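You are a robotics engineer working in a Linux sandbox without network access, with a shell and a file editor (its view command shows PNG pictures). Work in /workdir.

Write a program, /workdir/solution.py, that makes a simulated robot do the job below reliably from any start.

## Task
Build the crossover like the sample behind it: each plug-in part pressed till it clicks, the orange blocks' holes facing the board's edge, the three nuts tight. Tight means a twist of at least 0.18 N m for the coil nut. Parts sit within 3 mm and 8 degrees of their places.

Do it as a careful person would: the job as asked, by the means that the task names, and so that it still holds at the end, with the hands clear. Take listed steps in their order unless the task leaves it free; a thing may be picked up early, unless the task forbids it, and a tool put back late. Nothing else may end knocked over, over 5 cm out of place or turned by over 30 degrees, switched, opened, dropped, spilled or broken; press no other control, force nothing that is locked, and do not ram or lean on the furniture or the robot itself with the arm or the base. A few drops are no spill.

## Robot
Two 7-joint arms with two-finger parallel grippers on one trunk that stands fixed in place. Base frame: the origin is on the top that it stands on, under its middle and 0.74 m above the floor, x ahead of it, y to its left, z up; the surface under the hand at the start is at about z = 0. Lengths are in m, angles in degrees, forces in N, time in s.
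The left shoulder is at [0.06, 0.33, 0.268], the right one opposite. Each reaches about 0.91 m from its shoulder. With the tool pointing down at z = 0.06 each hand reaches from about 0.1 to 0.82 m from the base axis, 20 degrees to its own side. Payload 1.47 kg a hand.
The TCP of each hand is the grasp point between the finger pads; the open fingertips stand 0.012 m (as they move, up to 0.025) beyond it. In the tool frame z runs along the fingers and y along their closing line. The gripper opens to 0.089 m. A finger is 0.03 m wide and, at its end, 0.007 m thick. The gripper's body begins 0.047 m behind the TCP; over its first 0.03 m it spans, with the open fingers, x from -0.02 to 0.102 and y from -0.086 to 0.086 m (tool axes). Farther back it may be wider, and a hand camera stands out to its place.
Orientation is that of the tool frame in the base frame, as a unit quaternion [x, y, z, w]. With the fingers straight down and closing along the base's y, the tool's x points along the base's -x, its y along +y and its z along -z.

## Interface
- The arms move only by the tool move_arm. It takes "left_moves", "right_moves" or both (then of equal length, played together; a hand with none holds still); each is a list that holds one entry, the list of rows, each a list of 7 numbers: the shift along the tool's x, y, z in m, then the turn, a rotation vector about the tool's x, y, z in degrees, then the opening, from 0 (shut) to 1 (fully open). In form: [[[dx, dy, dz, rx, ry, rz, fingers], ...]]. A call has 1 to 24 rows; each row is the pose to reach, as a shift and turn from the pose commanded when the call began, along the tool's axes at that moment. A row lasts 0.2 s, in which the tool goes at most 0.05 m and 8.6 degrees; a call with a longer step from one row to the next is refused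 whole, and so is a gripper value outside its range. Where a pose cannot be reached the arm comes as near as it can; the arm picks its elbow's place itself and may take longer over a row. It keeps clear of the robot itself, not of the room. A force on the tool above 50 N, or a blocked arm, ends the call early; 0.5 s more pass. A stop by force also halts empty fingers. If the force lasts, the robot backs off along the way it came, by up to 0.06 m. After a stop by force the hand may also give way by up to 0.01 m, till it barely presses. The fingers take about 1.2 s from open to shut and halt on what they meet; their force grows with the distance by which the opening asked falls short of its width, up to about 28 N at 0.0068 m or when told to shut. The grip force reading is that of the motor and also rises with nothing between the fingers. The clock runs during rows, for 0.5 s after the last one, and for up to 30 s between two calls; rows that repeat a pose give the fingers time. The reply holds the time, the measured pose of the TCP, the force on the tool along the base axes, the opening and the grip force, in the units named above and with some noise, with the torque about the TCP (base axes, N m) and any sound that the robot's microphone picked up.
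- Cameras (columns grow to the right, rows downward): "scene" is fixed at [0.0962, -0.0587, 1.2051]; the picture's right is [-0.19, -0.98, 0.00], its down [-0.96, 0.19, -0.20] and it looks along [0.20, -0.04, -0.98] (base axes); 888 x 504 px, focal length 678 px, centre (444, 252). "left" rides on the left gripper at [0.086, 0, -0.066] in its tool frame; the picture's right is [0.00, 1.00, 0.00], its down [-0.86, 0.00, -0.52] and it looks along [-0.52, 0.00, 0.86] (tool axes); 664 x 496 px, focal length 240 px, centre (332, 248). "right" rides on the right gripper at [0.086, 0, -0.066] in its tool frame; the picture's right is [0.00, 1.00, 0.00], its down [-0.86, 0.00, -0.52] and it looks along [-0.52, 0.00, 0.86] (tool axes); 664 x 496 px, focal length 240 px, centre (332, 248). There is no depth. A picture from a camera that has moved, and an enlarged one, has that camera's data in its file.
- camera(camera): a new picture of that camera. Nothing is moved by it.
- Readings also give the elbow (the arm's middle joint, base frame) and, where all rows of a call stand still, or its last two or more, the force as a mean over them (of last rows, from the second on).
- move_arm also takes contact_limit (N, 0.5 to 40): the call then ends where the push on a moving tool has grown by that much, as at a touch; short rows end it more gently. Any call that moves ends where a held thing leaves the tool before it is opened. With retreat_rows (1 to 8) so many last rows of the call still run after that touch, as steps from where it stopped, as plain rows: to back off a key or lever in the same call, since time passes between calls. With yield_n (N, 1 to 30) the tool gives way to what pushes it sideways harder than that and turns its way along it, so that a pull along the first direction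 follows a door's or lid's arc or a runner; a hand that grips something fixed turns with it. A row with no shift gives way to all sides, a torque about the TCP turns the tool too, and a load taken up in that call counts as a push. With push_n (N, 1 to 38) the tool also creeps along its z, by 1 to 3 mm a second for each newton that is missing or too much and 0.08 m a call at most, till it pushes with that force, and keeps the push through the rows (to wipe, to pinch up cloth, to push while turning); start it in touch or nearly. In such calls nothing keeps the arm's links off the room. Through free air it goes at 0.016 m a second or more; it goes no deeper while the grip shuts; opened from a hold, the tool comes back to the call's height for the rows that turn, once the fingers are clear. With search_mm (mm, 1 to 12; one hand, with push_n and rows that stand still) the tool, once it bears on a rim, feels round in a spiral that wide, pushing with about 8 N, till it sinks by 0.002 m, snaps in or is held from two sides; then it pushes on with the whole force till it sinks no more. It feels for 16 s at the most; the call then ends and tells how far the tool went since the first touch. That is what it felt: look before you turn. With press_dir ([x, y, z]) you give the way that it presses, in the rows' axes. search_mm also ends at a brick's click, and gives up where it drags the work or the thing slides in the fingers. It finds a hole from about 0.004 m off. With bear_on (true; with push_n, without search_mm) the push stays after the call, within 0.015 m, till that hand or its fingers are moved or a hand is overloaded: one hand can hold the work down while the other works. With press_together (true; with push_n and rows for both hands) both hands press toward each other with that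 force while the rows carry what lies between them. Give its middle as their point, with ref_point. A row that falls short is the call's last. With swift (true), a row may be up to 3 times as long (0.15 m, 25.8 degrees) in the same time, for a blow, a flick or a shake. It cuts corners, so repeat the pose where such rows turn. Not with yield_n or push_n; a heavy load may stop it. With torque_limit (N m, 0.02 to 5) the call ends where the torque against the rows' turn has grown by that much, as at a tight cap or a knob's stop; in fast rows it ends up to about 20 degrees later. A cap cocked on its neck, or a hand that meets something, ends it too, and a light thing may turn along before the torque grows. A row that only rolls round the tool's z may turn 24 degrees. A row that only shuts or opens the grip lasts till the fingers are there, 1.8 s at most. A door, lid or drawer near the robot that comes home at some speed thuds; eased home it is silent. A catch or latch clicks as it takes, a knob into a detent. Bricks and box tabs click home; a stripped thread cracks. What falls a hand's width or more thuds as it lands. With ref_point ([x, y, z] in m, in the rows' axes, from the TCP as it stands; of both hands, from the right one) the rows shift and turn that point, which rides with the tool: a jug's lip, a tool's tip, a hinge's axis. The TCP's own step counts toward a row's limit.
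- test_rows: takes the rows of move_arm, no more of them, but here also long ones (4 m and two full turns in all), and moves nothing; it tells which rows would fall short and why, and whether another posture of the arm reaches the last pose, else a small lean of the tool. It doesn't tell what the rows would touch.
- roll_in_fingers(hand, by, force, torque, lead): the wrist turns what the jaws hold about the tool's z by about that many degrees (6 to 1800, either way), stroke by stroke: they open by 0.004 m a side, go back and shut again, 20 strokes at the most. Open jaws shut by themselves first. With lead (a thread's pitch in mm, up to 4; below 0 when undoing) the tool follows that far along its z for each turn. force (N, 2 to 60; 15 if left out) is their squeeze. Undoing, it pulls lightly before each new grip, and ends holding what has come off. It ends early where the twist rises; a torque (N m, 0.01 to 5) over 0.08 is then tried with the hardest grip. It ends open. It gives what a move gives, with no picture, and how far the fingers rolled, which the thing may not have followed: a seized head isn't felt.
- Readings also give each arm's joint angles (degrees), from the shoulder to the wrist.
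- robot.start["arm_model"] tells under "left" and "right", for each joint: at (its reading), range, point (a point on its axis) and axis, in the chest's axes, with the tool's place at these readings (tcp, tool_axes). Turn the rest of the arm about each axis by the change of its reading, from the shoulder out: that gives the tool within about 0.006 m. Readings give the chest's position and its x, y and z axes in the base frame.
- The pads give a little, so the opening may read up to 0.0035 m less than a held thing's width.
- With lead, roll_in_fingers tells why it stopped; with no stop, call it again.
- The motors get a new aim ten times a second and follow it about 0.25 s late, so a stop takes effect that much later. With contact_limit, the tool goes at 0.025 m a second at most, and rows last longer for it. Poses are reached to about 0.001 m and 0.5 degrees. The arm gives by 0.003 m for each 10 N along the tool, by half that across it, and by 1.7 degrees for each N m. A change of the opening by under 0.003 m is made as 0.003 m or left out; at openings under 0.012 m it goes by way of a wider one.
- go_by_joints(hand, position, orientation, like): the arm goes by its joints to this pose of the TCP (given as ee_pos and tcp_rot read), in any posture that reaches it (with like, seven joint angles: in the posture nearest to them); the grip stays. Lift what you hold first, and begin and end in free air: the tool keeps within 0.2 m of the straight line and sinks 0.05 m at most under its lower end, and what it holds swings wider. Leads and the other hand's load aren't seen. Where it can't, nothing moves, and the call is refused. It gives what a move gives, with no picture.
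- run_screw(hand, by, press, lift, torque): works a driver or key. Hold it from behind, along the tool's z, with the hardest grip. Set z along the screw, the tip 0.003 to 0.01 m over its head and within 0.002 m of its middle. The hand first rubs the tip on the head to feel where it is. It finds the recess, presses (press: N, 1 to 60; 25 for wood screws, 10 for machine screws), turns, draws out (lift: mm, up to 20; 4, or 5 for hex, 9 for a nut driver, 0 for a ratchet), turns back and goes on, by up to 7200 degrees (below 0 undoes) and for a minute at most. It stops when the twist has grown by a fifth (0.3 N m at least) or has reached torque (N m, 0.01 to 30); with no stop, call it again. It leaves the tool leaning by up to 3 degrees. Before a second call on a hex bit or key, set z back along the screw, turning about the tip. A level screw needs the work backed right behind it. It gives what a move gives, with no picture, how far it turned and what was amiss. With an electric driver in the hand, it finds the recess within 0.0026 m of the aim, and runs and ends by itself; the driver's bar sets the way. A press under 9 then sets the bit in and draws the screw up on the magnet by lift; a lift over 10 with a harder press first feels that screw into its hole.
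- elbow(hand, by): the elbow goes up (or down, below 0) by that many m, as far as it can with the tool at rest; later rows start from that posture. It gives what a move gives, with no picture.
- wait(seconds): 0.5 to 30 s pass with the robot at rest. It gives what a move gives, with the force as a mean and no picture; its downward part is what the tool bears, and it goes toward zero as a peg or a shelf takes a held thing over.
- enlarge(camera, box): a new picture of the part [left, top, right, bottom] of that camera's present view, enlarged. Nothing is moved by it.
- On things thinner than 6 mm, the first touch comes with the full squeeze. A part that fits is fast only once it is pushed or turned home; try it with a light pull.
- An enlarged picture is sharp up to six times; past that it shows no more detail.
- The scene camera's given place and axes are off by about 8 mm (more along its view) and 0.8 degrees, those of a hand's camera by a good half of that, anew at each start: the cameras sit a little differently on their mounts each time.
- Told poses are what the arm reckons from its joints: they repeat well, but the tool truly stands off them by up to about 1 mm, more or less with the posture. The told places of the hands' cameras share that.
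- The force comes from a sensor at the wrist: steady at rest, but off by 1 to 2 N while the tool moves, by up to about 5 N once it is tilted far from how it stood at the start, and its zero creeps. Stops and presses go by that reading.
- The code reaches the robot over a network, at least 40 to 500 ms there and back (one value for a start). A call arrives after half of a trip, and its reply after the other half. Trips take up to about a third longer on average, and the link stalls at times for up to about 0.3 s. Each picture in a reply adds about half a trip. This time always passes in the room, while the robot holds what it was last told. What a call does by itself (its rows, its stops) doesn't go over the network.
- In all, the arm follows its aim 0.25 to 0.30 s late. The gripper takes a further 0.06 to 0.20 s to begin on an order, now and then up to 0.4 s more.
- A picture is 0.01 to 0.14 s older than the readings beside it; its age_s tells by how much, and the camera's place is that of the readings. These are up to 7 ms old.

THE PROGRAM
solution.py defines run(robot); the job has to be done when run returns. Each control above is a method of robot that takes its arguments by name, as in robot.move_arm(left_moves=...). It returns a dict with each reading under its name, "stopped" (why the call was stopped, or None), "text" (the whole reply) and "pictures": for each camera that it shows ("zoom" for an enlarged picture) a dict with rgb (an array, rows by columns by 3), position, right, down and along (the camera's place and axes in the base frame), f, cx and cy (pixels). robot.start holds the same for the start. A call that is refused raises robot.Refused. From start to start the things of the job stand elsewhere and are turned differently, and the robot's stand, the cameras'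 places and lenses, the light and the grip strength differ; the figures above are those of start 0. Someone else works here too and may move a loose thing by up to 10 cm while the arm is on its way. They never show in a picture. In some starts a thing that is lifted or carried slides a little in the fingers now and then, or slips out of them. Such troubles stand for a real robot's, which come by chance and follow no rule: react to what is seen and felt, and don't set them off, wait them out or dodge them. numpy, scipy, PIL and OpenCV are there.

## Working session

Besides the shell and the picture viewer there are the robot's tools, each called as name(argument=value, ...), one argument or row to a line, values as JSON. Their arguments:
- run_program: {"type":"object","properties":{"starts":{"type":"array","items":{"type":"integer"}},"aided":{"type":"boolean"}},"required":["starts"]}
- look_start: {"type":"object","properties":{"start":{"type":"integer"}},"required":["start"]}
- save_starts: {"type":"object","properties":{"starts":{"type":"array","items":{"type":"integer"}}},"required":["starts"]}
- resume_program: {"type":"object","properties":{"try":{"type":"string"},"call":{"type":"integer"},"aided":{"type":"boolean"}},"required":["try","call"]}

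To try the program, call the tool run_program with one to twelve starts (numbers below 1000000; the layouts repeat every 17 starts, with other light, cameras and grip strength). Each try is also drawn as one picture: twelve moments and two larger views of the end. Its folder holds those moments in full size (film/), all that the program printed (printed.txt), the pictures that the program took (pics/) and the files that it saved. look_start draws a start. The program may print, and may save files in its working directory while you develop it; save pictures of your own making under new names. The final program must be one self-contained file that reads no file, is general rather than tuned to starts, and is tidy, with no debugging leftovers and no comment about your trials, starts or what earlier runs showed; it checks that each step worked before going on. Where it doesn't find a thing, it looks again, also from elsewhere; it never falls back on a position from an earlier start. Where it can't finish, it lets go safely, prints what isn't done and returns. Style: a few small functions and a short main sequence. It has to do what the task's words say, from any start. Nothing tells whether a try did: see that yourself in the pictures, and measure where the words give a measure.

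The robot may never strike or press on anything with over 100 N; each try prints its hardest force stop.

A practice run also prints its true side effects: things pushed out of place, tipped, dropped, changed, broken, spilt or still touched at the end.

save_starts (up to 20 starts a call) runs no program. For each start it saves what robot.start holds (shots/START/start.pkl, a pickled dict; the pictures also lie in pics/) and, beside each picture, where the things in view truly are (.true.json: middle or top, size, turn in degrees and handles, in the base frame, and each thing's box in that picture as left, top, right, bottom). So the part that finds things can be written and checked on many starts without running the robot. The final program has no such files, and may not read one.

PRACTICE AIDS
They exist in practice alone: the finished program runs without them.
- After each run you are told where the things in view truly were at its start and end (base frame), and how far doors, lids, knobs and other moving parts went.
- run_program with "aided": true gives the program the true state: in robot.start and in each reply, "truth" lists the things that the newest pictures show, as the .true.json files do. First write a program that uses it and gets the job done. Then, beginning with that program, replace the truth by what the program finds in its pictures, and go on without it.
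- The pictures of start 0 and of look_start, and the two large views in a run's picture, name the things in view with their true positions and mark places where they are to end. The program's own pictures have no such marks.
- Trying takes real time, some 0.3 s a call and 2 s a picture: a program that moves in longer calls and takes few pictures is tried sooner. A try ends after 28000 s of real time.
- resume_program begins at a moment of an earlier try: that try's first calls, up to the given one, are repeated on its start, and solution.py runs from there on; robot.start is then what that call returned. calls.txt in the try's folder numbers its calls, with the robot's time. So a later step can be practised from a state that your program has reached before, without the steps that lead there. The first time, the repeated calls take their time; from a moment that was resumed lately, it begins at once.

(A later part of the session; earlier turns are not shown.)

run_program(
  starts=[120,121,122,123,124,125,126,129],
  aided=true,
)

```text
start 120: the program ran to its end; ended at 153 s after 74 calls; force stops 0; side effects: none; picture: runs/037_start120/film.png
truly, at the start (base frame, m): crossover board middle [0.3, -0.1, 0.026], turned -90.0 degrees; medium coil middle [0.461, -0.064, 0.014], turned -72.0 degrees; small coil middle [0.141, -0.031, 0.011], turned 171.0 degrees; coil nut middle [0.472, 0.046, 0.009], turned 90.0 degrees; coil nut middle [0.304, 0.097, 0.009], turned -6.0 degrees; coil nut middle [0.349, 0.107, 0.009], turned -78.0 degrees; round capacitor middle [0.298, -0.514, 0.013], turned -31.0 degrees; round capacitor middle [0.334, -0.299, 0.013], turned -10.0 degrees; film capacitor middle [0.218, -0.431, 0.009], turned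 170.0 degrees; film capacitor middle [0.145, -0.105, 0.007], turned 14.0 degrees; power resistor middle [0.144, -0.449, 0.006], turned -141.0 degrees; power resistor middle [0.494, 0.148, 0.006], turned -172.0 degrees; terminal block middle [0.226, -0.306, 0.011], turned -102.0 degrees; terminal block middle [0.434, -0.338, 0.011], turned -103.0 degrees; terminal block middle [0.271, -0.452, 0.008], turned -76.0 degrees; level link middle [0.507, -0.3, 0.007], turned -7.0 degrees
truly, at the end (base frame, m): crossover board middle [0.3, -0.1, 0.026], turned -90.0 degrees; large coil middle [0.136, 0.165, 0.016], turned -169.0 degrees; medium coil middle [0.461, -0.064, 0.014], turned -72.0 degrees; small coil middle [0.141, -0.031, 0.011], turned 171.0 degrees; coil nut middle [0.472, 0.046, 0.009], turned 90.0 degrees; coil nut middle [0.304, 0.097, 0.009], turned -6.0 degrees; coil nut middle [0.349, 0.107, 0.009], turned -78.0 degrees; round capacitor middle [0.298, -0.514, 0.013], turned -31.0 degrees; round capacitor middle [0.334, -0.299, 0.013], turned -10.0 degrees; film capacitor middle [0.218, -0.431, 0.009], turned 170.0 degrees; film capacitor middle [0.145, -0.105, 0.007], turned 14.0 degrees; power resistor middle [0.144, -0.449, 0.006], turned -141.0 degrees; power resistor middle [0.494, 0.148, 0.006], turned -172.0 degrees; terminal block middle [0.226, -0.306, 0.011], turned -102.0 degrees; terminal block middle [0.434, -0.338, 0.011], turned -103.0 degrees; terminal block middle [0.271, -0.452, 0.008], turned -76.0 degrees
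Not done: the terminal block
Not done: the terminal block
Not done: the terminal block
Not done: the level link
Not done: the power resistor
Not done: the power resistor
Not done: the red film capacitor
Not done: the yellow film capacitor
Not done: the round capacitor
Not done: the round capacitor
Not done: the large coil
Not done: the medium coil
Not done: the small coil
Not done: the coil nut
Not done: the coil nut
Not done: the coil nut

start 121: the program ran to its end; ended at 275 s after 153 calls; force stops 0; side effects: none; picture: runs/037_start121/film.png
truly, at the start (base frame, m): crossover board middle [0.3, -0.2, 0.026], turned -90.0 degrees; large coil middle [0.324, 0.221, 0.016], turned 96.0 degrees; medium coil middle [0.285, 0.05, 0.014], turned 26.0 degrees; small coil middle [0.601, 0.125, 0.011], turned 54.0 degrees; coil nut middle [0.352, -0.002, 0.009], turned -114.0 degrees; coil nut middle [0.406, -0.001, 0.009], turned -15.0 degrees; coil nut middle [0.418, 0.072, 0.009], turned -176.0 degrees; round capacitor middle [0.104, -0.506, 0.013], turned -50.0 degrees; round capacitor middle [0.158, -0.168, 0.013], turned -137.0 degrees; film capacitor middle [0.492, -0.529, 0.009], turned 43.0 degrees; film capacitor middle [0.52, -0.42, 0.007], turned -166.0 degrees; power resistor middle [0.426, -0.456, 0.006], turned -132.0 degrees; power resistor middle [0.153, 0.043, 0.006], turned 146.0 degrees; terminal block middle [0.243, -0.47, 0.008], turned -144.0 degrees; terminal block middle [0.358, -0.409, 0.008], turned -28.0 degrees; terminal block middle [0.272, -0.55, 0.011], turned -42.0 degrees
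truly, at the end (base frame, m): crossover board middle [0.3, -0.2, 0.026], turned -90.0 degrees; large coil middle [0.324, 0.221, 0.016], turned 96.0 degrees; medium coil middle [0.285, 0.05, 0.014], turned 26.0 degrees; small coil middle [0.601, 0.125, 0.011], turned 54.0 degrees; coil nut middle [0.352, -0.002, 0.009], turned -114.0 degrees; coil nut middle [0.406, -0.001, 0.009], turned -15.0 degrees; coil nut middle [0.418, 0.072, 0.009], turned -176.0 degrees; round capacitor middle [0.104, -0.506, 0.013], turned -50.0 degrees; round capacitor middle [0.48, -0.059, 0.021], turned -46.0 degrees; film capacitor middle [0.492, -0.529, 0.009], turned 43.0 degrees; film capacitor middle [0.52, -0.42, 0.007], turned -166.0 degrees; power resistor middle [0.426, -0.456, 0.006], turned -132.0 degrees; power resistor middle [0.153, 0.043, 0.006], turned 146.0 degrees; terminal block middle [0.243, -0.47, 0.008], turned -144.0 degrees; terminal block middle [0.358, -0.409, 0.008], turned -28.0 degrees; terminal block middle [0.272, -0.55, 0.011], turned -42.0 degrees

start 122: the program ran to its end; ended at 635 s after 345 calls; force stops 0; side effects: none; picture: runs/037_start122/film.png
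truly, at the start (base frame, m): crossover board middle [0.266, 0.026, 0.026], turned -84.0 degrees; large coil middle [0.228, 0.37, 0.016], turned 76.0 degrees; medium coil middle [0.047, 0.2, 0.014], turned 34.0 degrees; small coil middle [0.548, 0.19, 0.011], turned 64.0 degrees; coil nut middle [0.444, 0.186, 0.009], turned -53.0 degrees; coil nut middle [0.488, 0.269, 0.009], turned -128.0 degrees; coil nut middle [0.36, 0.358, 0.009], turned -122.0 degrees; round capacitor middle [0.39, -0.265, 0.013], turned -104.0 degrees; round capacitor middle [0.098, -0.073, 0.013], turned -109.0 degrees; film capacitor middle [0.28, -0.265, 0.009], turned 125.0 degrees; film capacitor middle [0.432, -0.203, 0.007], turned 167.0 degrees; power resistor middle [0.23, -0.421, 0.006], turned 100.0 degrees; power resistor middle [0.353, 0.484, 0.006], turned -103.0 degrees; terminal block middle [0.143, -0.177, 0.011], turned -93.0 degrees; terminal block middle [0.452, -0.289, 0.011], turned -95.0 degrees; terminal block middle [0.34, -0.29, 0.011], turned -74.0 degrees
truly, at the end (base frame, m): crossover board middle [0.266, 0.026, 0.026], turned -84.0 degrees; large coil middle [0.228, 0.37, 0.016], turned 76.0 degrees; medium coil middle [0.047, 0.2, 0.014], turned 34.0 degrees; small coil middle [0.548, 0.19, 0.011], turned 64.0 degrees; coil nut middle [0.444, 0.186, 0.009], turned -53.0 degrees; coil nut middle [0.488, 0.269, 0.009], turned -128.0 degrees; coil nut middle [0.36, 0.358, 0.009], turned -122.0 degrees; round capacitor middle [0.39, -0.265, 0.013], turned -104.0 degrees; round capacitor middle [0.098, -0.073, 0.013], turned -109.0 degrees; film capacitor middle [0.28, -0.265, 0.009], turned 125.0 degrees; film capacitor middle [0.432, -0.203, 0.007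], turned 167.0 degrees; power resistor middle [0.23, -0.421, 0.006], turned 100.0 degrees; power resistor middle [0.353, 0.484, 0.006], turned -103.0 degrees; terminal block middle [0.454, 0.06, 0.011], turned 0.0 degrees; terminal block middle [0.452, -0.289, 0.011], turned -95.0 degrees; terminal block middle [0.34, -0.29, 0.011], turned -74.0 degrees

start 123: the program ran to its end; ended at 155 s after 70 calls; force stops 0; side effects: none; picture: runs/037_start123/film.png
truly, at the start (base frame, m): crossover board middle [0.273, -0.123, 0.026], turned -92.0 degrees; large coil middle [0.175, 0.216, 0.016], turned -42.0 degrees; medium coil middle [0.391, 0.361, 0.014], turned -5.0 degrees; small coil middle [0.222, 0.132, 0.011], turned 97.0 degrees; coil nut middle [0.35, 0.155, 0.009], turned -71.0 degrees; coil nut middle [0.417, 0.073, 0.009], turned -116.0 degrees; coil nut middle [0.373, 0.203, 0.009], turned 89.0 degrees; round capacitor middle [0.428, -0.078, 0.013], turned -44.0 degrees; round capacitor middle [0.409, -0.218, 0.013], turned -73.0 degrees; film capacitor middle [0.46, -0.15, 0.009], turned 84.0 degrees; film capacitor middle [0.32, -0.587, 0.007], turned -169.0 degrees; power resistor middle [0.142, -0.389, 0.006], turned -78.0 degrees; power resistor middle [0.428, 0.004, 0.006], turned -120.0 degrees; terminal block middle [0.208, -0.323, 0.011], turned -66.0 degrees; terminal block middle [0.295, -0.374, 0.008], turned -150.0 degrees; terminal block middle [0.191, -0.367, 0.008], turned 81.0 degrees
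truly, at the end (base frame, m): crossover board middle [0.273, -0.123, 0.026], turned -92.0 degrees; large coil middle [0.175, 0.216, 0.016], turned -42.0 degrees; medium coil middle [0.391, 0.361, 0.014], turned -5.0 degrees; small coil middle [0.222, 0.132, 0.011], turned 97.0 degrees; coil nut middle [0.35, 0.155, 0.009], turned -71.0 degrees; coil nut middle [0.417, 0.073, 0.009], turned -116.0 degrees; coil nut middle [0.373, 0.203, 0.009], turned 89.0 degrees; round capacitor middle [0.428, -0.078, 0.013], turned -44.0 degrees; round capacitor middle [0.409, -0.218, 0.013], turned -73.0 degrees; film capacitor middle [0.46, -0.15, 0.009], turned 84.0 degrees; film capacitor middle [0.32, -0.587, 0.007], turned -169.0 degrees; power resistor middle [0.142, -0.389, 0.006], turned -78.0 degrees; power resistor middle [0.428, 0.004, 0.006], turned -120.0 degrees; terminal block middle [0.208, -0.323, 0.011], turned -66.0 degrees; terminal block middle [0.295, -0.374, 0.008], turned -150.0 degrees; terminal block middle [0.191, -0.367, 0.008], turned 81.0 degrees
Not done: the terminal block
Not done: the terminal block
Not done: the terminal block
Not done: the level link
Not done: the power resistor
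Not done: the power resistor
Not done: the red film capacitor
Not done: the yellow film capacitor
Not done: the round capacitor
Not done: the round capacitor
Not done: the large coil
Not done: the medium coil
Not done: the small coil
Not done: the coil nut
Not done: the coil nut
Not done: the coil nut

start 124: the program ran to its end; ended at 315 s after 153 calls; force stops 0; side effects: none; picture: runs/037_start124/film.png
truly, at the start (base frame, m): crossover board middle [0.3, 0.3, 0.026], turned -90.0 degrees; large coil middle [0.61, 0.549, 0.016], turned 138.0 degrees; medium coil middle [0.324, 0.694, 0.014], turned 98.0 degrees; small coil middle [0.134, 0.52, 0.011], turned 130.0 degrees; coil nut middle [0.325, 0.498, 0.009], turned 120.0 degrees; coil nut middle [0.448, 0.545, 0.009], turned -58.0 degrees; coil nut middle [0.436, 0.759, 0.009], turned 164.0 degrees; round capacitor middle [0.37, -0.104, 0.013], turned 151.0 degrees; round capacitor middle [0.128, 0.233, 0.013], turned -74.0 degrees; film capacitor middle [0.519, -0.005, 0.009], turned 177.0 degrees; film capacitor middle [0.329, 0.1, 0.007], turned 5.0 degrees; power resistor middle [0.424, 0.017, 0.006], turned -162.0 degrees; power resistor middle [0.396, 0.627, 0.006], turned -132.0 degrees; terminal block middle [0.169, 0.076, 0.011], turned -103.0 degrees; terminal block middle [0.313, -0.011, 0.011], turned -103.0 degrees; terminal block middle [0.161, 0.002, 0.011], turned -103.0 degrees
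truly, at the end (base frame, m): crossover board middle [0.3, 0.3, 0.026], turned -90.0 degrees; large coil middle [0.61, 0.549, 0.016], turned 138.0 degrees; medium coil middle [0.324, 0.694, 0.014], turned 98.0 degrees; small coil middle [0.134, 0.52, 0.011], turned 130.0 degrees; coil nut middle [0.325, 0.498, 0.009], turned 120.0 degrees; coil nut middle [0.448, 0.545, 0.009], turned -58.0 degrees; coil nut middle [0.436, 0.759, 0.009], turned 164.0 degrees; round capacitor middle [0.37, -0.104, 0.013], turned 151.0 degrees; round capacitor middle [0.128, 0.233, 0.013], turned -74.0 degrees; film capacitor middle [0.519, -0.005, 0.009], turned 177.0 degrees; film capacitor middle [0.329, 0.1, 0.007], turned 5.0 degrees; power resistor middle [0.424, 0.017, 0.006], turned -162.0 degrees; power resistor middle [0.461, 0.2, 0.01], turned 147.0 degrees; terminal block middle [0.169, 0.076, 0.011], turned -103.0 degrees; terminal block middle [0.313, -0.011, 0.011], turned -103.0 degrees; terminal block middle [0.161, 0.002, 0.011], turned -103.0 degrees

start 125: the program ran to its end; ended at 171 s after 74 calls; force stops 0; side effects: none; picture: runs/037_start125/film.png
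truly, at the start (base frame, m): crossover board middle [0.263, -0.093, 0.026], turned -170.0 degrees; large coil middle [0.603, 0.138, 0.016], turned 66.0 degrees; medium coil middle [0.332, 0.183, 0.014], turned 165.0 degrees; small coil middle [0.077, 0.206, 0.011], turned 13.0 degrees; coil nut middle [0.328, 0.093, 0.009], turned 51.0 degrees; coil nut middle [0.5, 0.146, 0.009], turned -129.0 degrees; coil nut middle [0.348, 0.271, 0.009], turned -86.0 degrees; round capacitor middle [0.372, -0.251, 0.013], turned 100.0 degrees; round capacitor middle [0.233, -0.253, 0.013], turned -15.0 degrees; film capacitor middle [0.44, -0.302, 0.009], turned -1.0 degrees; film capacitor middle [0.506, -0.384, 0.007], turned 64.0 degrees; power resistor middle [0.372, -0.539, 0.006], turned 15.0 degrees; power resistor middle [0.229, 0.143, 0.006], turned 172.0 degrees; terminal block middle [0.307, -0.262, 0.011], turned -122.0 degrees; terminal block middle [0.406, -0.393, 0.011], turned -114.0 degrees; terminal block middle [0.347, -0.349, 0.008], turned 142.0 degrees
truly, at the end (base frame, m): crossover board middle [0.263, -0.093, 0.026], turned -170.0 degrees; large coil middle [0.603, 0.138, 0.016], turned 66.0 degrees; medium coil middle [0.332, 0.183, 0.014], turned 165.0 degrees; small coil middle [0.077, 0.206, 0.011], turned 13.0 degrees; coil nut middle [0.328, 0.093, 0.009], turned 51.0 degrees; coil nut middle [0.5, 0.146, 0.009], turned -129.0 degrees; coil nut middle [0.348, 0.271, 0.009], turned -86.0 degrees; round capacitor middle [0.372, -0.251, 0.013], turned 100.0 degrees; round capacitor middle [0.233, -0.253, 0.013], turned -15.0 degrees; film capacitor middle [0.44, -0.302, 0.009], turned -1.0 degrees; film capacitor middle [0.506, -0.384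, 0.007], turned 64.0 degrees; power resistor middle [0.372, -0.539, 0.006], turned 15.0 degrees; power resistor middle [0.229, 0.143, 0.006], turned 172.0 degrees; terminal block middle [0.307, -0.262, 0.011], turned -122.0 degrees; terminal block middle [0.406, -0.393, 0.011], turned -114.0 degrees; terminal block middle [0.347, -0.349, 0.008], turned 142.0 degrees
Not done: the terminal block
Not done: the terminal block
Not done: the terminal block
Not done: the level link
Not done: the power resistor
Not done: the power resistor
Not done: the red film capacitor
Not done: the yellow film capacitor
Not done: the round capacitor
Not done: the round capacitor
Not done: the large coil
Not done: the medium coil
Not done: the small coil
Not done: the coil nut
Not done: the coil nut
Not done: the coil nut

start 126: the program ran to its end; ended at 342 s after 187 calls; force stops 0; side effects: none; picture: runs/037_start126/film.png
truly, at the start (base frame, m): crossover board middle [0.293, 0.099, 0.026], turned -91.0 degrees; large coil middle [0.365, 0.546, 0.016], turned 112.0 degrees; medium coil middle [0.11, 0.446, 0.014], turned -58.0 degrees; small coil middle [0.289, 0.349, 0.011], turned -66.0 degrees; coil nut middle [0.357, 0.338, 0.009], turned 84.0 degrees; coil nut middle [0.409, 0.301, 0.009], turned -126.0 degrees; coil nut middle [0.339, 0.421, 0.009], turned -111.0 degrees; round capacitor middle [0.538, -0.11, 0.013], turned -131.0 degrees; film capacitor middle [0.384, -0.151, 0.009], turned 6.0 degrees; film capacitor middle [0.252, -0.315, 0.007], turned 131.0 degrees; power resistor middle [0.578, -0.249, 0.006], turned 91.0 degrees; power resistor middle [0.477, 0.252, 0.006], turned -146.0 degrees; terminal block middle [0.355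, -0.102, 0.008], turned 124.0 degrees; terminal block middle [0.302, -0.084, 0.011], turned -116.0 degrees; terminal block middle [0.195, -0.198, 0.011], turned -85.0 degrees; level link middle [0.422, -0.213, 0.007], turned -96.0 degrees
truly, at the end (base frame, m): crossover board middle [0.293, 0.099, 0.026], turned -91.0 degrees; large coil middle [0.365, 0.546, 0.016], turned 112.0 degrees; medium coil middle [0.11, 0.446, 0.014], turned -58.0 degrees; small coil middle [0.289, 0.349, 0.011], turned -66.0 degrees; coil nut middle [0.357, 0.338, 0.009], turned 84.0 degrees; coil nut middle [0.409, 0.301, 0.009], turned -126.0 degrees; coil nut middle [0.339, 0.421, 0.009], turned -111.0 degrees; round capacitor middle [0.46, 0.06, 0.021], turned 40.0 degrees; round capacitor middle [0.122, -0.192, 0.013], turned -64.0 degrees; film capacitor middle [0.384, -0.151, 0.009], turned 6.0 degrees; film capacitor middle [0.252, -0.315, 0.007], turned 131.0 degrees; power resistor middle [0.578, -0.249, 0.006], turned 91.0 degrees; power resistor middle [0.477, 0.252, 0.006], turned -146.0 degrees; terminal block middle [0.355, -0.102, 0.008], turned 124.0 degrees; terminal block middle [0.302, -0.084, 0.011], turned -116.0 degrees; terminal block middle [0.195, -0.198, 0.011], turned -85.0 degrees

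start 129: the program ran to its end; ended at 115 s after 65 calls; force stops 0; side effects: none; picture: runs/037_start129/film.png
truly, at the start (base frame, m): crossover board middle [0.308, 0.036, 0.026], turned 97.0 degrees; large coil middle [0.189, 0.39, 0.016], turned -83.0 degrees; medium coil middle [0.09, 0.189, 0.014], turned 151.0 degrees; small coil middle [0.494, 0.458, 0.011], turned -163.0 degrees; coil nut middle [0.316, 0.281, 0.009], turned -7.0 degrees; coil nut middle [0.318, 0.356, 0.009], turned -122.0 degrees; coil nut middle [0.422, 0.302, 0.009], turned 41.0 degrees; round capacitor middle [0.574, -0.265, 0.013], turned -96.0 degrees; round capacitor middle [0.246, -0.237, 0.013], turned -85.0 degrees; film capacitor middle [0.129, -0.029, 0.009], turned 63.0 degrees; film capacitor middle [0.426, -0.356, 0.007], turned 23.0 degrees; power resistor middle [0.38, -0.285, 0.006], turned -33.0 degrees; power resistor middle [0.42, 0.361, 0.006], turned 5.0 degrees; terminal block middle [0.349, -0.159, 0.008], turned -58.0 degrees; terminal block middle [0.293, -0.341, 0.011], turned -32.0 degrees; level link middle [0.186, -0.436, 0.007], turned -26.0 degrees
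truly, at the end (base frame, m): crossover board middle [0.308, 0.036, 0.026], turned 97.0 degrees; large coil middle [0.189, 0.39, 0.016], turned -83.0 degrees; medium coil middle [0.09, 0.189, 0.014], turned 151.0 degrees; small coil middle [0.494, 0.458, 0.011], turned -163.0 degrees; coil nut middle [0.316, 0.281, 0.009], turned -7.0 degrees; coil nut middle [0.318, 0.356, 0.009], turned -122.0 degrees; coil nut middle [0.422, 0.302, 0.009], turned 41.0 degrees; round capacitor middle [0.574, -0.265, 0.013], turned -96.0 degrees; round capacitor middle [0.246, -0.237, 0.013], turned -85.0 degrees; film capacitor middle [0.129, -0.029, 0.009], turned 63.0 degrees; film capacitor middle [0.426, -0.356, 0.007], turned 23.0 degrees; power resistor middle [0.38, -0.285, 0.006], turned -33.0 degrees; power resistor middle [0.42, 0.361, 0.006], turned 5.0 degrees; terminal block middle [0.159, -0.159, 0.011], turned -99.0 degrees; terminal block middle [0.349, -0.159, 0.008], turned -58.0 degrees; terminal block middle [0.293, -0.341, 0.011], turned -32.0 degrees
Not done: the terminal block
Not done: the terminal block
Not done: the terminal block
Not done: the level link
Not done: the power resistor
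Not done: the power resistor
Not done: the red film capacitor
Not done: the yellow film capacitor
Not done: the round capacitor
Not done: the round capacitor
Not done: the large coil
Not done: the medium coil
Not done: the small coil
Not done: the coil nut
Not done: the coil nut
Not done: the coil nut
```

```bash
cd /workdir; ls; for d in runs/037_*; do echo == $d; grep -E "SHOVE|PULLED|DRAGGED|TROUBLE|plan" $d/log.txt | head -30; done
```

```text
bak
dev
pics
runs
shots
solution.py
src
start0
view
== runs/037_start120
[71 143s 139r] NO SHOVE
== runs/037_start121
[92 177s 158r] SHOVED round capacitor [521.  -91.4  95.2]
[100 189s 170r] plan 1.5s left SHIFT tilt 45 w 25/41 to [480. -60.] q [ -60.   34.    4.  101.   63.   44. -114.] [ -59.   44.   -1.   82.   41.   81. -132.]
[119 221s 196r] plan 1.4s left FLIP tilt 60 w 25/41 to [480. -60.] q [ -64.   52.    1.   75.   49.   91. -135.] [-38.  18.  -2. 123. -52.  24. -93.]
[144 260s 224r] plan 0.8s left FIT tilt 0 w 25/41 to [288.3 -78.6] q [-43.  28.  -0. 102.   0.  51.   3.] [-66.   9.   5. 127.  -1.  44.  30.]
== runs/037_start122
[86 175s 154r] SHOVED terminal block [437.2  56.6  94.6]
[162 310s 255r] TROUBLE found no terminal block
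[243 442s 350r] TROUBLE found no terminal block
[290 523s 409r] TROUBLE found no terminal block where one seemed to be
[318 574s 444r] plan none 0.1s
[318 574s 446r]   DRAGGED False [491.4  59.2  11. ]
[326 601s 458r]   PULLED True [491.4  59.2  11. ]
[326 601s 458r] TROUBLE found no way to bring the terminal block to its place
[334 611s 468r] plan 0.1s right FIT tilt 0 w 16/32 to [182.8 140.9] q [  44.   24.    1.  107.   -1.   49. -135.] [ 78.  12.  -2. 123.   1.  45. -21.]
== runs/037_start123
[69 149s 142r] NO SHOVE
== runs/037_start124
[97 204s 166r] SHOVED power resistor [416.4 195.4  94.3]
[105 219s 179r] plan 0.8s right SHIFT tilt 0 w 48/64 to [460. 200.] q [51. 50.  2. 66. -2. 64. 87.] [52. 47.  1. 71. -1. 62. -3.]
[121 251s 200r] plan 0.4s left FLIP tilt 60 w 48/64 to [460. 200.] q [ -40.   18.   -7.  132.   65.   72. -150.] [-38.   4.   5. 139.  43.  46.  57.]
[144 296s 227r] plan 0.3s left FIT tilt 0 w 48/64 to [310.2 188.6] q [-11.   3.  -7. 138.   1.  40. -75.] [-30. -25.   1. 163.   0.  42. -30.]
== runs/037_start125
[73 166s 147r] NO SHOVE
== runs/037_start126
[91 174s 147r] SHOVED round capacitor [481.5  61.1  94.8]
[102 192s 163r] plan none 0.1s
[102 192s 163r] TROUBLE found no way to bring the round capacitor to its place
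[107 198s 169r] plan none 0.1s
[113 216s 180r]   DRAGGED True [534.7  71.7  12.5]
[113 216s 180r] TROUBLE found no way to bring the round capacitor to its place
[121 228s 191r] plan none 0.1s
[129 248s 201r]   PULLED True [532.6  70.1  12.5]
[129 248s 201r] TROUBLE found no way to bring the round capacitor to its place
[137 257s 212r] plan 1.3s left SHIFT tilt 0 w 42/58 to [460.   0.] q [-34.  18.   3. 118.  -1.  44. 144.] [-39.  19.  -0. 116.   0.  45. 135.]
[153 285s 231r] plan 0.7s right FLIP tilt 60 w 25/41 to [460.  60.] q [  35.   22.  -17.  128.   88.   63. -144.] [ 53.  46.   1.  72. -20.  86. -36.]
[178 326s 260r] plan 0.8s right FIT tilt 0 w 25/41 to [283.9 222.6] q [ 42.  26.   3. 105.  -2.  49. -12.] [ 68.  31.   0.  94.  -0.  54. -21.]
== runs/037_start129
[63 110s 120r] NO SHOVE
```

```bash
cd /workdir; wc -l src/*.py; cat src/g_job.py
```

```text
   98 src/a_geometry.py
  120 src/b_parts.py
  248 src/c_arm.py
  342 src/d_vision.py
  277 src/e_cell.py
  192 src/f_plan.py
  333 src/g_job.py
 1610 total
# ---------------------------------------------------------------- handling a part

NUT_TORQUE = 0.24
PATIENCE = 3  # the tries after which a seat waits for the next stage of the job


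def lift(arm, opening):
    """Straight up, till the fingers are above all that stands on the table."""
    arm.slide(shift(z=max(HOVER + 30 - arm.tool[2, 3], 40)) @ arm.tool, opening)


def let_go(arm, opening):
    arm.cell.holding = None
    arm.grip(opening)
    lift(arm, opening)


def measure_held(cell, pick, held, loose_way):
    """The pose of a held part in the tool's frame, fitted along the fingers' closing line and one more direction."""
    tool = pick.arm.tool
    view = cell.picture(pick.arm, (tool @ held)[:3, 3])
    freedoms = np.array([[*tool[:3, 1], 0, 0, 0], [*loose_way, 0, 0, 0]])
    pose, score = fit_part(view, pick.kind, pick.arm.tool @ held, (5, 2.5, 1.2), freedoms)
    return inv(pick.arm.tool) @ pose if score > 0.3 else held


def hover(arm, opening, joints):
    arm.other.park()
    arm.grip(opening)
    arm.go(joints)


def seize(cell, pick, pose, leeway):
    """Lowers the open fingers round a part and shuts them."""
    arm, tool = pick.arm, pose @ pick.hold
    arm.slide(tool, pick.opening, contact_limit=6)
    if arm.tool[2, 3] > tool[2, 3] + 3:
        lift(arm, pick.opening)
        raise Trouble(f"the fingers met something on their way to the {pick.kind.name}")
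    arm.grip(0)
    if not max(pick.width - leeway, 9) < arm.opening < pick.width + leeway:
        let_go(arm, pick.opening)
        raise Trouble(f"the fingers did not get the {pick.kind.name}")
    cell.holding = pick


def pick_up(cell, part, pick):
    """Takes hold of a part, once a last look has shown that it is still there."""
    hover(pick.arm, pick.opening, pick.joints)
    pose, score = fit_part(cell.picture(pick.arm, part.pose[:3, 3]), part.kind, part.pose, (4, 2, 1.2))
    if score < 0.4 or apart(pose, part.pose) > 5:
        raise Trouble(f"the {part.kind.name} has moved")
    part.pose = pose
    seize(cell, pick, pose, 3.8)
    cell.parts.remove(part)


def set_down(cell, part, transfer):
    """Lowers a held part onto the table and leaves it there."""
    pick, arm = transfer.pick, transfer.pick.arm
    arm.go(transfer.joints)
    arm.slide(shift(z=1) @ transfer.target @ pick.hold, 0, contact_limit=5)
    part.pose = transfer.target
    cell.parts.append(part)
    let_go(arm, pick.opening)


def drag_clear(cell, part):
    """Draws a part into the open, pressing lightly on its top; tells whether there was a way to."""
    for arm, joints, tool, pull in drags(cell, part):
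        hover(arm, 0, joints)
        for _ in range(3):
            if not arm.slide(shift(z=4) @ tool, 0, step=8, contact_limit=6)["stopped"]:
                break
        arm.rows([np.zeros(6)] * 6, 0, push_n=10, press_dir=(-tool[2, :3]).tolist())
        if abs(arm.tool[2, 3] - tool[2, 3]) < 5:
            arm.slide(shift(*pull) @ arm.tool, 0, step=4)
        lift(arm, 0)
        return True
    return False


def pull_clear(cell, part):
    """Feels its way round a part from the open side and pulls it out; tells whether there was a way to."""
    for arm, joints, tool, opening, pull in pulls(cell, part):
        hover(arm, opening, joints)
        if not arm.slide(shift(*pull) @ tool, opening, contact_limit=6)["stopped"]:
            arm.slide(tool, opening, step=3, contact_limit=3)
            arm.grip(0)
            arm.slide(shift(*pull + [0, 0, 1]) @ tool, 0, step=5)
        let_go(arm, opening)
        return True
    return False


def work_free(cell, part, tries):
    """Moves a part that cannot be gripped where it lies, by one means and the next time by the other."""
    first, second = (drag_clear, pull_clear) if tries % 2 else (pull_clear, drag_clear)
    if first(cell, part) or second(cell, part):
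        cell.doubts.append((part.pose + cell.active.tool)[:2, 3] / 2)
        cell.parts.remove(part)


def rescue(cell, kind, outline):
    """Moves a part that has fallen onto the board back onto the table."""
    for part, transfer in islice(rescues(cell, kind, outline), 1):
        hover(transfer.pick.arm, transfer.pick.opening, transfer.pick.joints)
        seize(cell, transfer.pick, part.pose, 25)
        lift(transfer.pick.arm, 0)
        set_down(cell, part, transfer)
        cell.doubts.append(part.pose[:2, 3])


def locate_seat(cell, arm, on_board, reaches):
    """The pose of a seat, from a picture of the board round it; or None."""
    board = cell.fit_board(cell.picture(arm), reaches)
    return None if board is None else levelled(board @ on_board, (board @ on_board)[2, 3])


def enter(cell, transfer, held):
    """Lowers a held part into its socket or onto its stud till it bears; gives its pose in the tool and its seat's."""
    arm, seat = transfer.pick.arm, transfer.seat
    on_board = inv(cell.board) @ transfer.target
    arm.go(transfer.joints)
    if (target := locate_seat(cell, arm, on_board, (8, 4, 2, 1.2))) is None:
        cell.board_lost = True
        raise Trouble("the board has moved")
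    held = measure_held(cell, transfer.pick, held, (0, 0, 1))
    arm.slide(shift(z=seat.entry + 6) @ target @ inv(held), 0, contact_limit=8)
    if (closer := locate_seat(cell, arm, on_board, (2.5, 1.2))) is not None:
        target = closer
    arm.slide(shift(z=seat.entry + 3) @ target @ inv(held), 0)
    step, deep_enough = (5, 8) if seat.kind in COILS else (2, seat.entry - 2.3)
    for search in (4, 6, None):
        arm.slide(shift(z=-3) @ target @ inv(held), 0, step=step, contact_limit=8)
        if cell.clicked or (arm.tool @ held)[2, 3] < target[2, 3] + deep_enough:
            return held, target
        if search:
            arm.rows([np.zeros(6)] * 3, 0, push_n=8, search_mm=search, press_dir=(-arm.tool[2, :3]).tolist())
            target[:2, 3] = (arm.tool @ held)[:2, 3]
    lift(arm, 0)
    raise Trouble(f"the {seat.kind.name} does not go into its place")


def press(cell, arm, forces):
    """Pushes down ever harder till it clicks."""
    for force in forces:
        if not cell.clicked:
            arm.slide(shift(z=-6 - force / 3) @ arm.tool, 0, step=1.2, contact_limit=force)


def press_from_above(cell, pick, target):
    """Lets go of a part in its socket and presses on its top; takes hold of it again if that brings no click."""
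    arm, opening, gripping = pick.arm, pick.width + 7, pick.arm.tool
    let_go(arm, opening)
    if not cell.clicked:
        tips = target[:3, 3] + [0, 0, pick.kind.size[2] / 2 + FINGER_HALF_WIDTH]
        arm.grip(0)
        arm.slide(shift(*tips - gripping[:3, 3]) @ gripping @ shift(z=-fingertips(0)), 0, contact_limit=8)
        arm.slide(shift(z=-FINGER_HALF_WIDTH) @ arm.tool, 0, step=2, contact_limit=8)
        press(cell, arm, (25, 35))
        lift(arm, 0)
    if not cell.clicked:
        arm.grip(opening)
        arm.slide(gripping, opening, contact_limit=8)
        arm.grip(0)
        cell.holding = pick


def click_home(cell, part, pick, target):
    """Presses a plug-in part till it clicks, or else takes it out again."""
    press(cell, pick.arm, (22, 25 if part.kind is LINK else 31))
    if not cell.clicked and part.kind is not LINK:
        press_from_above(cell, pick, target)
    if not cell.clicked:
        lift(pick.arm, 0)
        if part.kind is LINK:  # its foot looks like its other edges: try the next one
            part.pose, pick.hold = part.pose @ turn("y", 90), turn("y", -90) @ pick.hold
        raise Trouble(f"the {part.kind.name} does not click")


def free_roll(arm):
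    """How far the wrist is free to roll back and ahead."""
    rolls, reach = np.arange(0, 161, 10), []
    for way in (-1, 1):
        joints = arm.joints + np.outer(way * rolls, np.eye(7)[6])
        links, hand = arm.balls(joints, 40)
        free = (arm.cell.gap(hand[:, -len(BODY_BALLS):]) > 6) & (abs(joints[:, 6]) < 160)
        free &= gap_between(hand, links[:, :-WRIST_BALLS]) > 25
        reach.append(rolls[np.r_[free[1:], False].argmin()])
    return reach


def tighten(cell, arm, held):
    """Runs a nut down its stud, stroke by stroke, till the twist rises; tells whether it went all the way."""
    opening, turned = NUT.size[0] + 9, 0
    cell.holding = None
    arm.grip(opening)
    arm.slide(arm.tool @ shift(x=held[0, 3]), opening)
    while turned < 2 * NUT_TURNS * 360:
        back, ahead = free_roll(arm)
        back = min(back, 150 - ahead)
        if back > 0:
            arm.rows([np.eye(6)[5] * roll for roll in np.linspace(0, -back, back // 23 + 2)[1:]], opening)
        stroke = int(max(back + ahead, 10))
        text = cell.call("roll_in_fingers", hand=arm.name, by=stroke, torque=NUT_TORQUE, lead=THREAD_PITCH)["text"]
        turned += stroke
        if "on nothing" in text:
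            cell.fallen = [NUT] * 3
            raise Trouble("the coil nut fell off its stud")
        if "rose to the torque" in text:
            return turned > 0.7 * NUT_TURNS * 360
    return False


def fit(cell, part, transfer):
    """Puts a held part into its seat and makes it fast."""
    pick, arm, seat = transfer.pick, transfer.pick.arm, transfer.seat
    held = inv(pick.hold)
    if arm.tool[2, 0] > -0.2:  # a low camera cannot tell how far off the part stands
        held = measure_held(cell, pick, held, np.cross(arm.tool[:3, 1], [0, 0, 1]))
    lift(arm, 0)
    held, target = enter(cell, transfer, held)
    if seat.kind not in (*COILS, NUT):
        click_home(cell, part, pick, target)
    seat.done = seat.kind is not NUT or tighten(cell, arm, held)
    seat.filled = True
    let_go(arm, max(pick.width + 7, arm.opening))


# ---------------------------------------------------------------- the job

def find_part(cell, kind):
    """The handiest loose part of a kind; looks over the bench again if none is known."""
    spots = np.array(list(product((110, 320, 520), range(-690, 691, 230)))) + cell.random.uniform(-50, 50, (21, 2))
    for spot in sorted(spots, key=lambda spot: norm(spot - cell.active.tool[:2, 3]) * cell.random.uniform(1, 2)):
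        if parts := [part for part in cell.parts if part.kind is kind]:
            cell.sought = None
            return min(parts, key=lambda part: (part.tries, apart(part.pose, cell.active.tool)))
        cell.sought = kind
        sweep(cell, [spot], 300)
    cell.fallen = [kind] * 2
    raise Trouble(f"found no {kind.name}")


def advance(cell, seat):
    """Moves a part one step towards a seat: turns it upright, hands it on by way of the table, or fits it."""
    part, cell.clicked = find_part(cell, seat.kind), False
    try:
        inspect(cell, part)
        cell.take(part)
        transfer = next_transfer(cell, part, seat) if part.tries < 4 else None
        if transfer is None:
            if seat.tries >= PATIENCE:
                work_free(cell, part, seat.tries)
            seat.tries = max(seat.tries, PATIENCE - 1)  # first clear away what lies around it
            raise Trouble(f"found no way to bring the {seat.kind.name} to its place")
        pick_up(cell, part, transfer.pick)
        if transfer.seat:
            fit(cell, part, transfer)
        else:
            lift(transfer.pick.arm, 0)
            set_down(cell, part, transfer)
        part.tries = 0
    except Trouble:
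        part.tries += 1
        seat.filled = seat.done = cell.clicked  # a part that slips out over its socket may snap in
        if pick := cell.holding:
            set_down(cell, part, Transfer(pick, part.pose, pick.joints))
        raise
    finally:
        cell.take(None)


def free_hands(cell):
    """Lets go of what a hand still holds, on whatever lies below it."""
    if pick := cell.holding:
        cell.holding = None
        pick.arm.slide(shift(z=-pick.arm.tool[2, 3]) @ pick.arm.tool, 0, contact_limit=4)
        cell.doubts.append(pick.arm.tool[:2, 3])
        let_go(pick.arm, pick.opening)
    for arm in cell.arms:
        if arm.tool[2, 3] < HOVER + 20:
            lift(arm, arm.opening)


def look_again(cell):
    """Clears up what went wrong since the last step."""
    if cell.board_lost:
        find_the_board(cell)
        cell.board_lost = False
    while cell.doubts or cell.fallen:
        if cell.doubts:
            sweep(cell, [cell.doubts.pop()], 300)
        elif (outline := find_fallen(cell, kind := cell.fallen.pop())) is not None:
            rescue(cell, kind, outline)
        else:
            cell.fallen.clear()


def urgency(cell, seat):
    stage = 2 if seat.kind is NUT else seat.kind in COILS
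    nearest = min((apart(part.pose, cell.active.tool) for part in cell.parts if part.kind is seat.kind), default=2000)
    return stage + (seat.tries >= PATIENCE) + (seat.tries >= 3 * PATIENCE), seat.tries, nearest


def assemble(cell):
    for _ in range(120):
        seats = [seat for seat in cell.seats if not seat.filled and seat.tries < 16 and (not seat.needs or seat.needs.done)]
        if not seats:
            return
        seat = min(seats, key=lambda seat: urgency(cell, seat))
        try:
            look_again(cell)
            advance(cell, seat)
        except (Trouble, cell.robot.Refused):
            seat.tries += 1
            free_hands(cell)


def run(robot):
    cell = Cell(robot)
    try:
        survey(cell)
        assemble(cell)
        for arm in cell.arms:
            arm.park()
    except (Trouble, robot.Refused) as trouble:
        print(f"Stopped: {trouble}")
        free_hands(cell)
    for seat in cell.seats:
        if not seat.done:
            print(f"Not done: the {seat.kind.name}")
```

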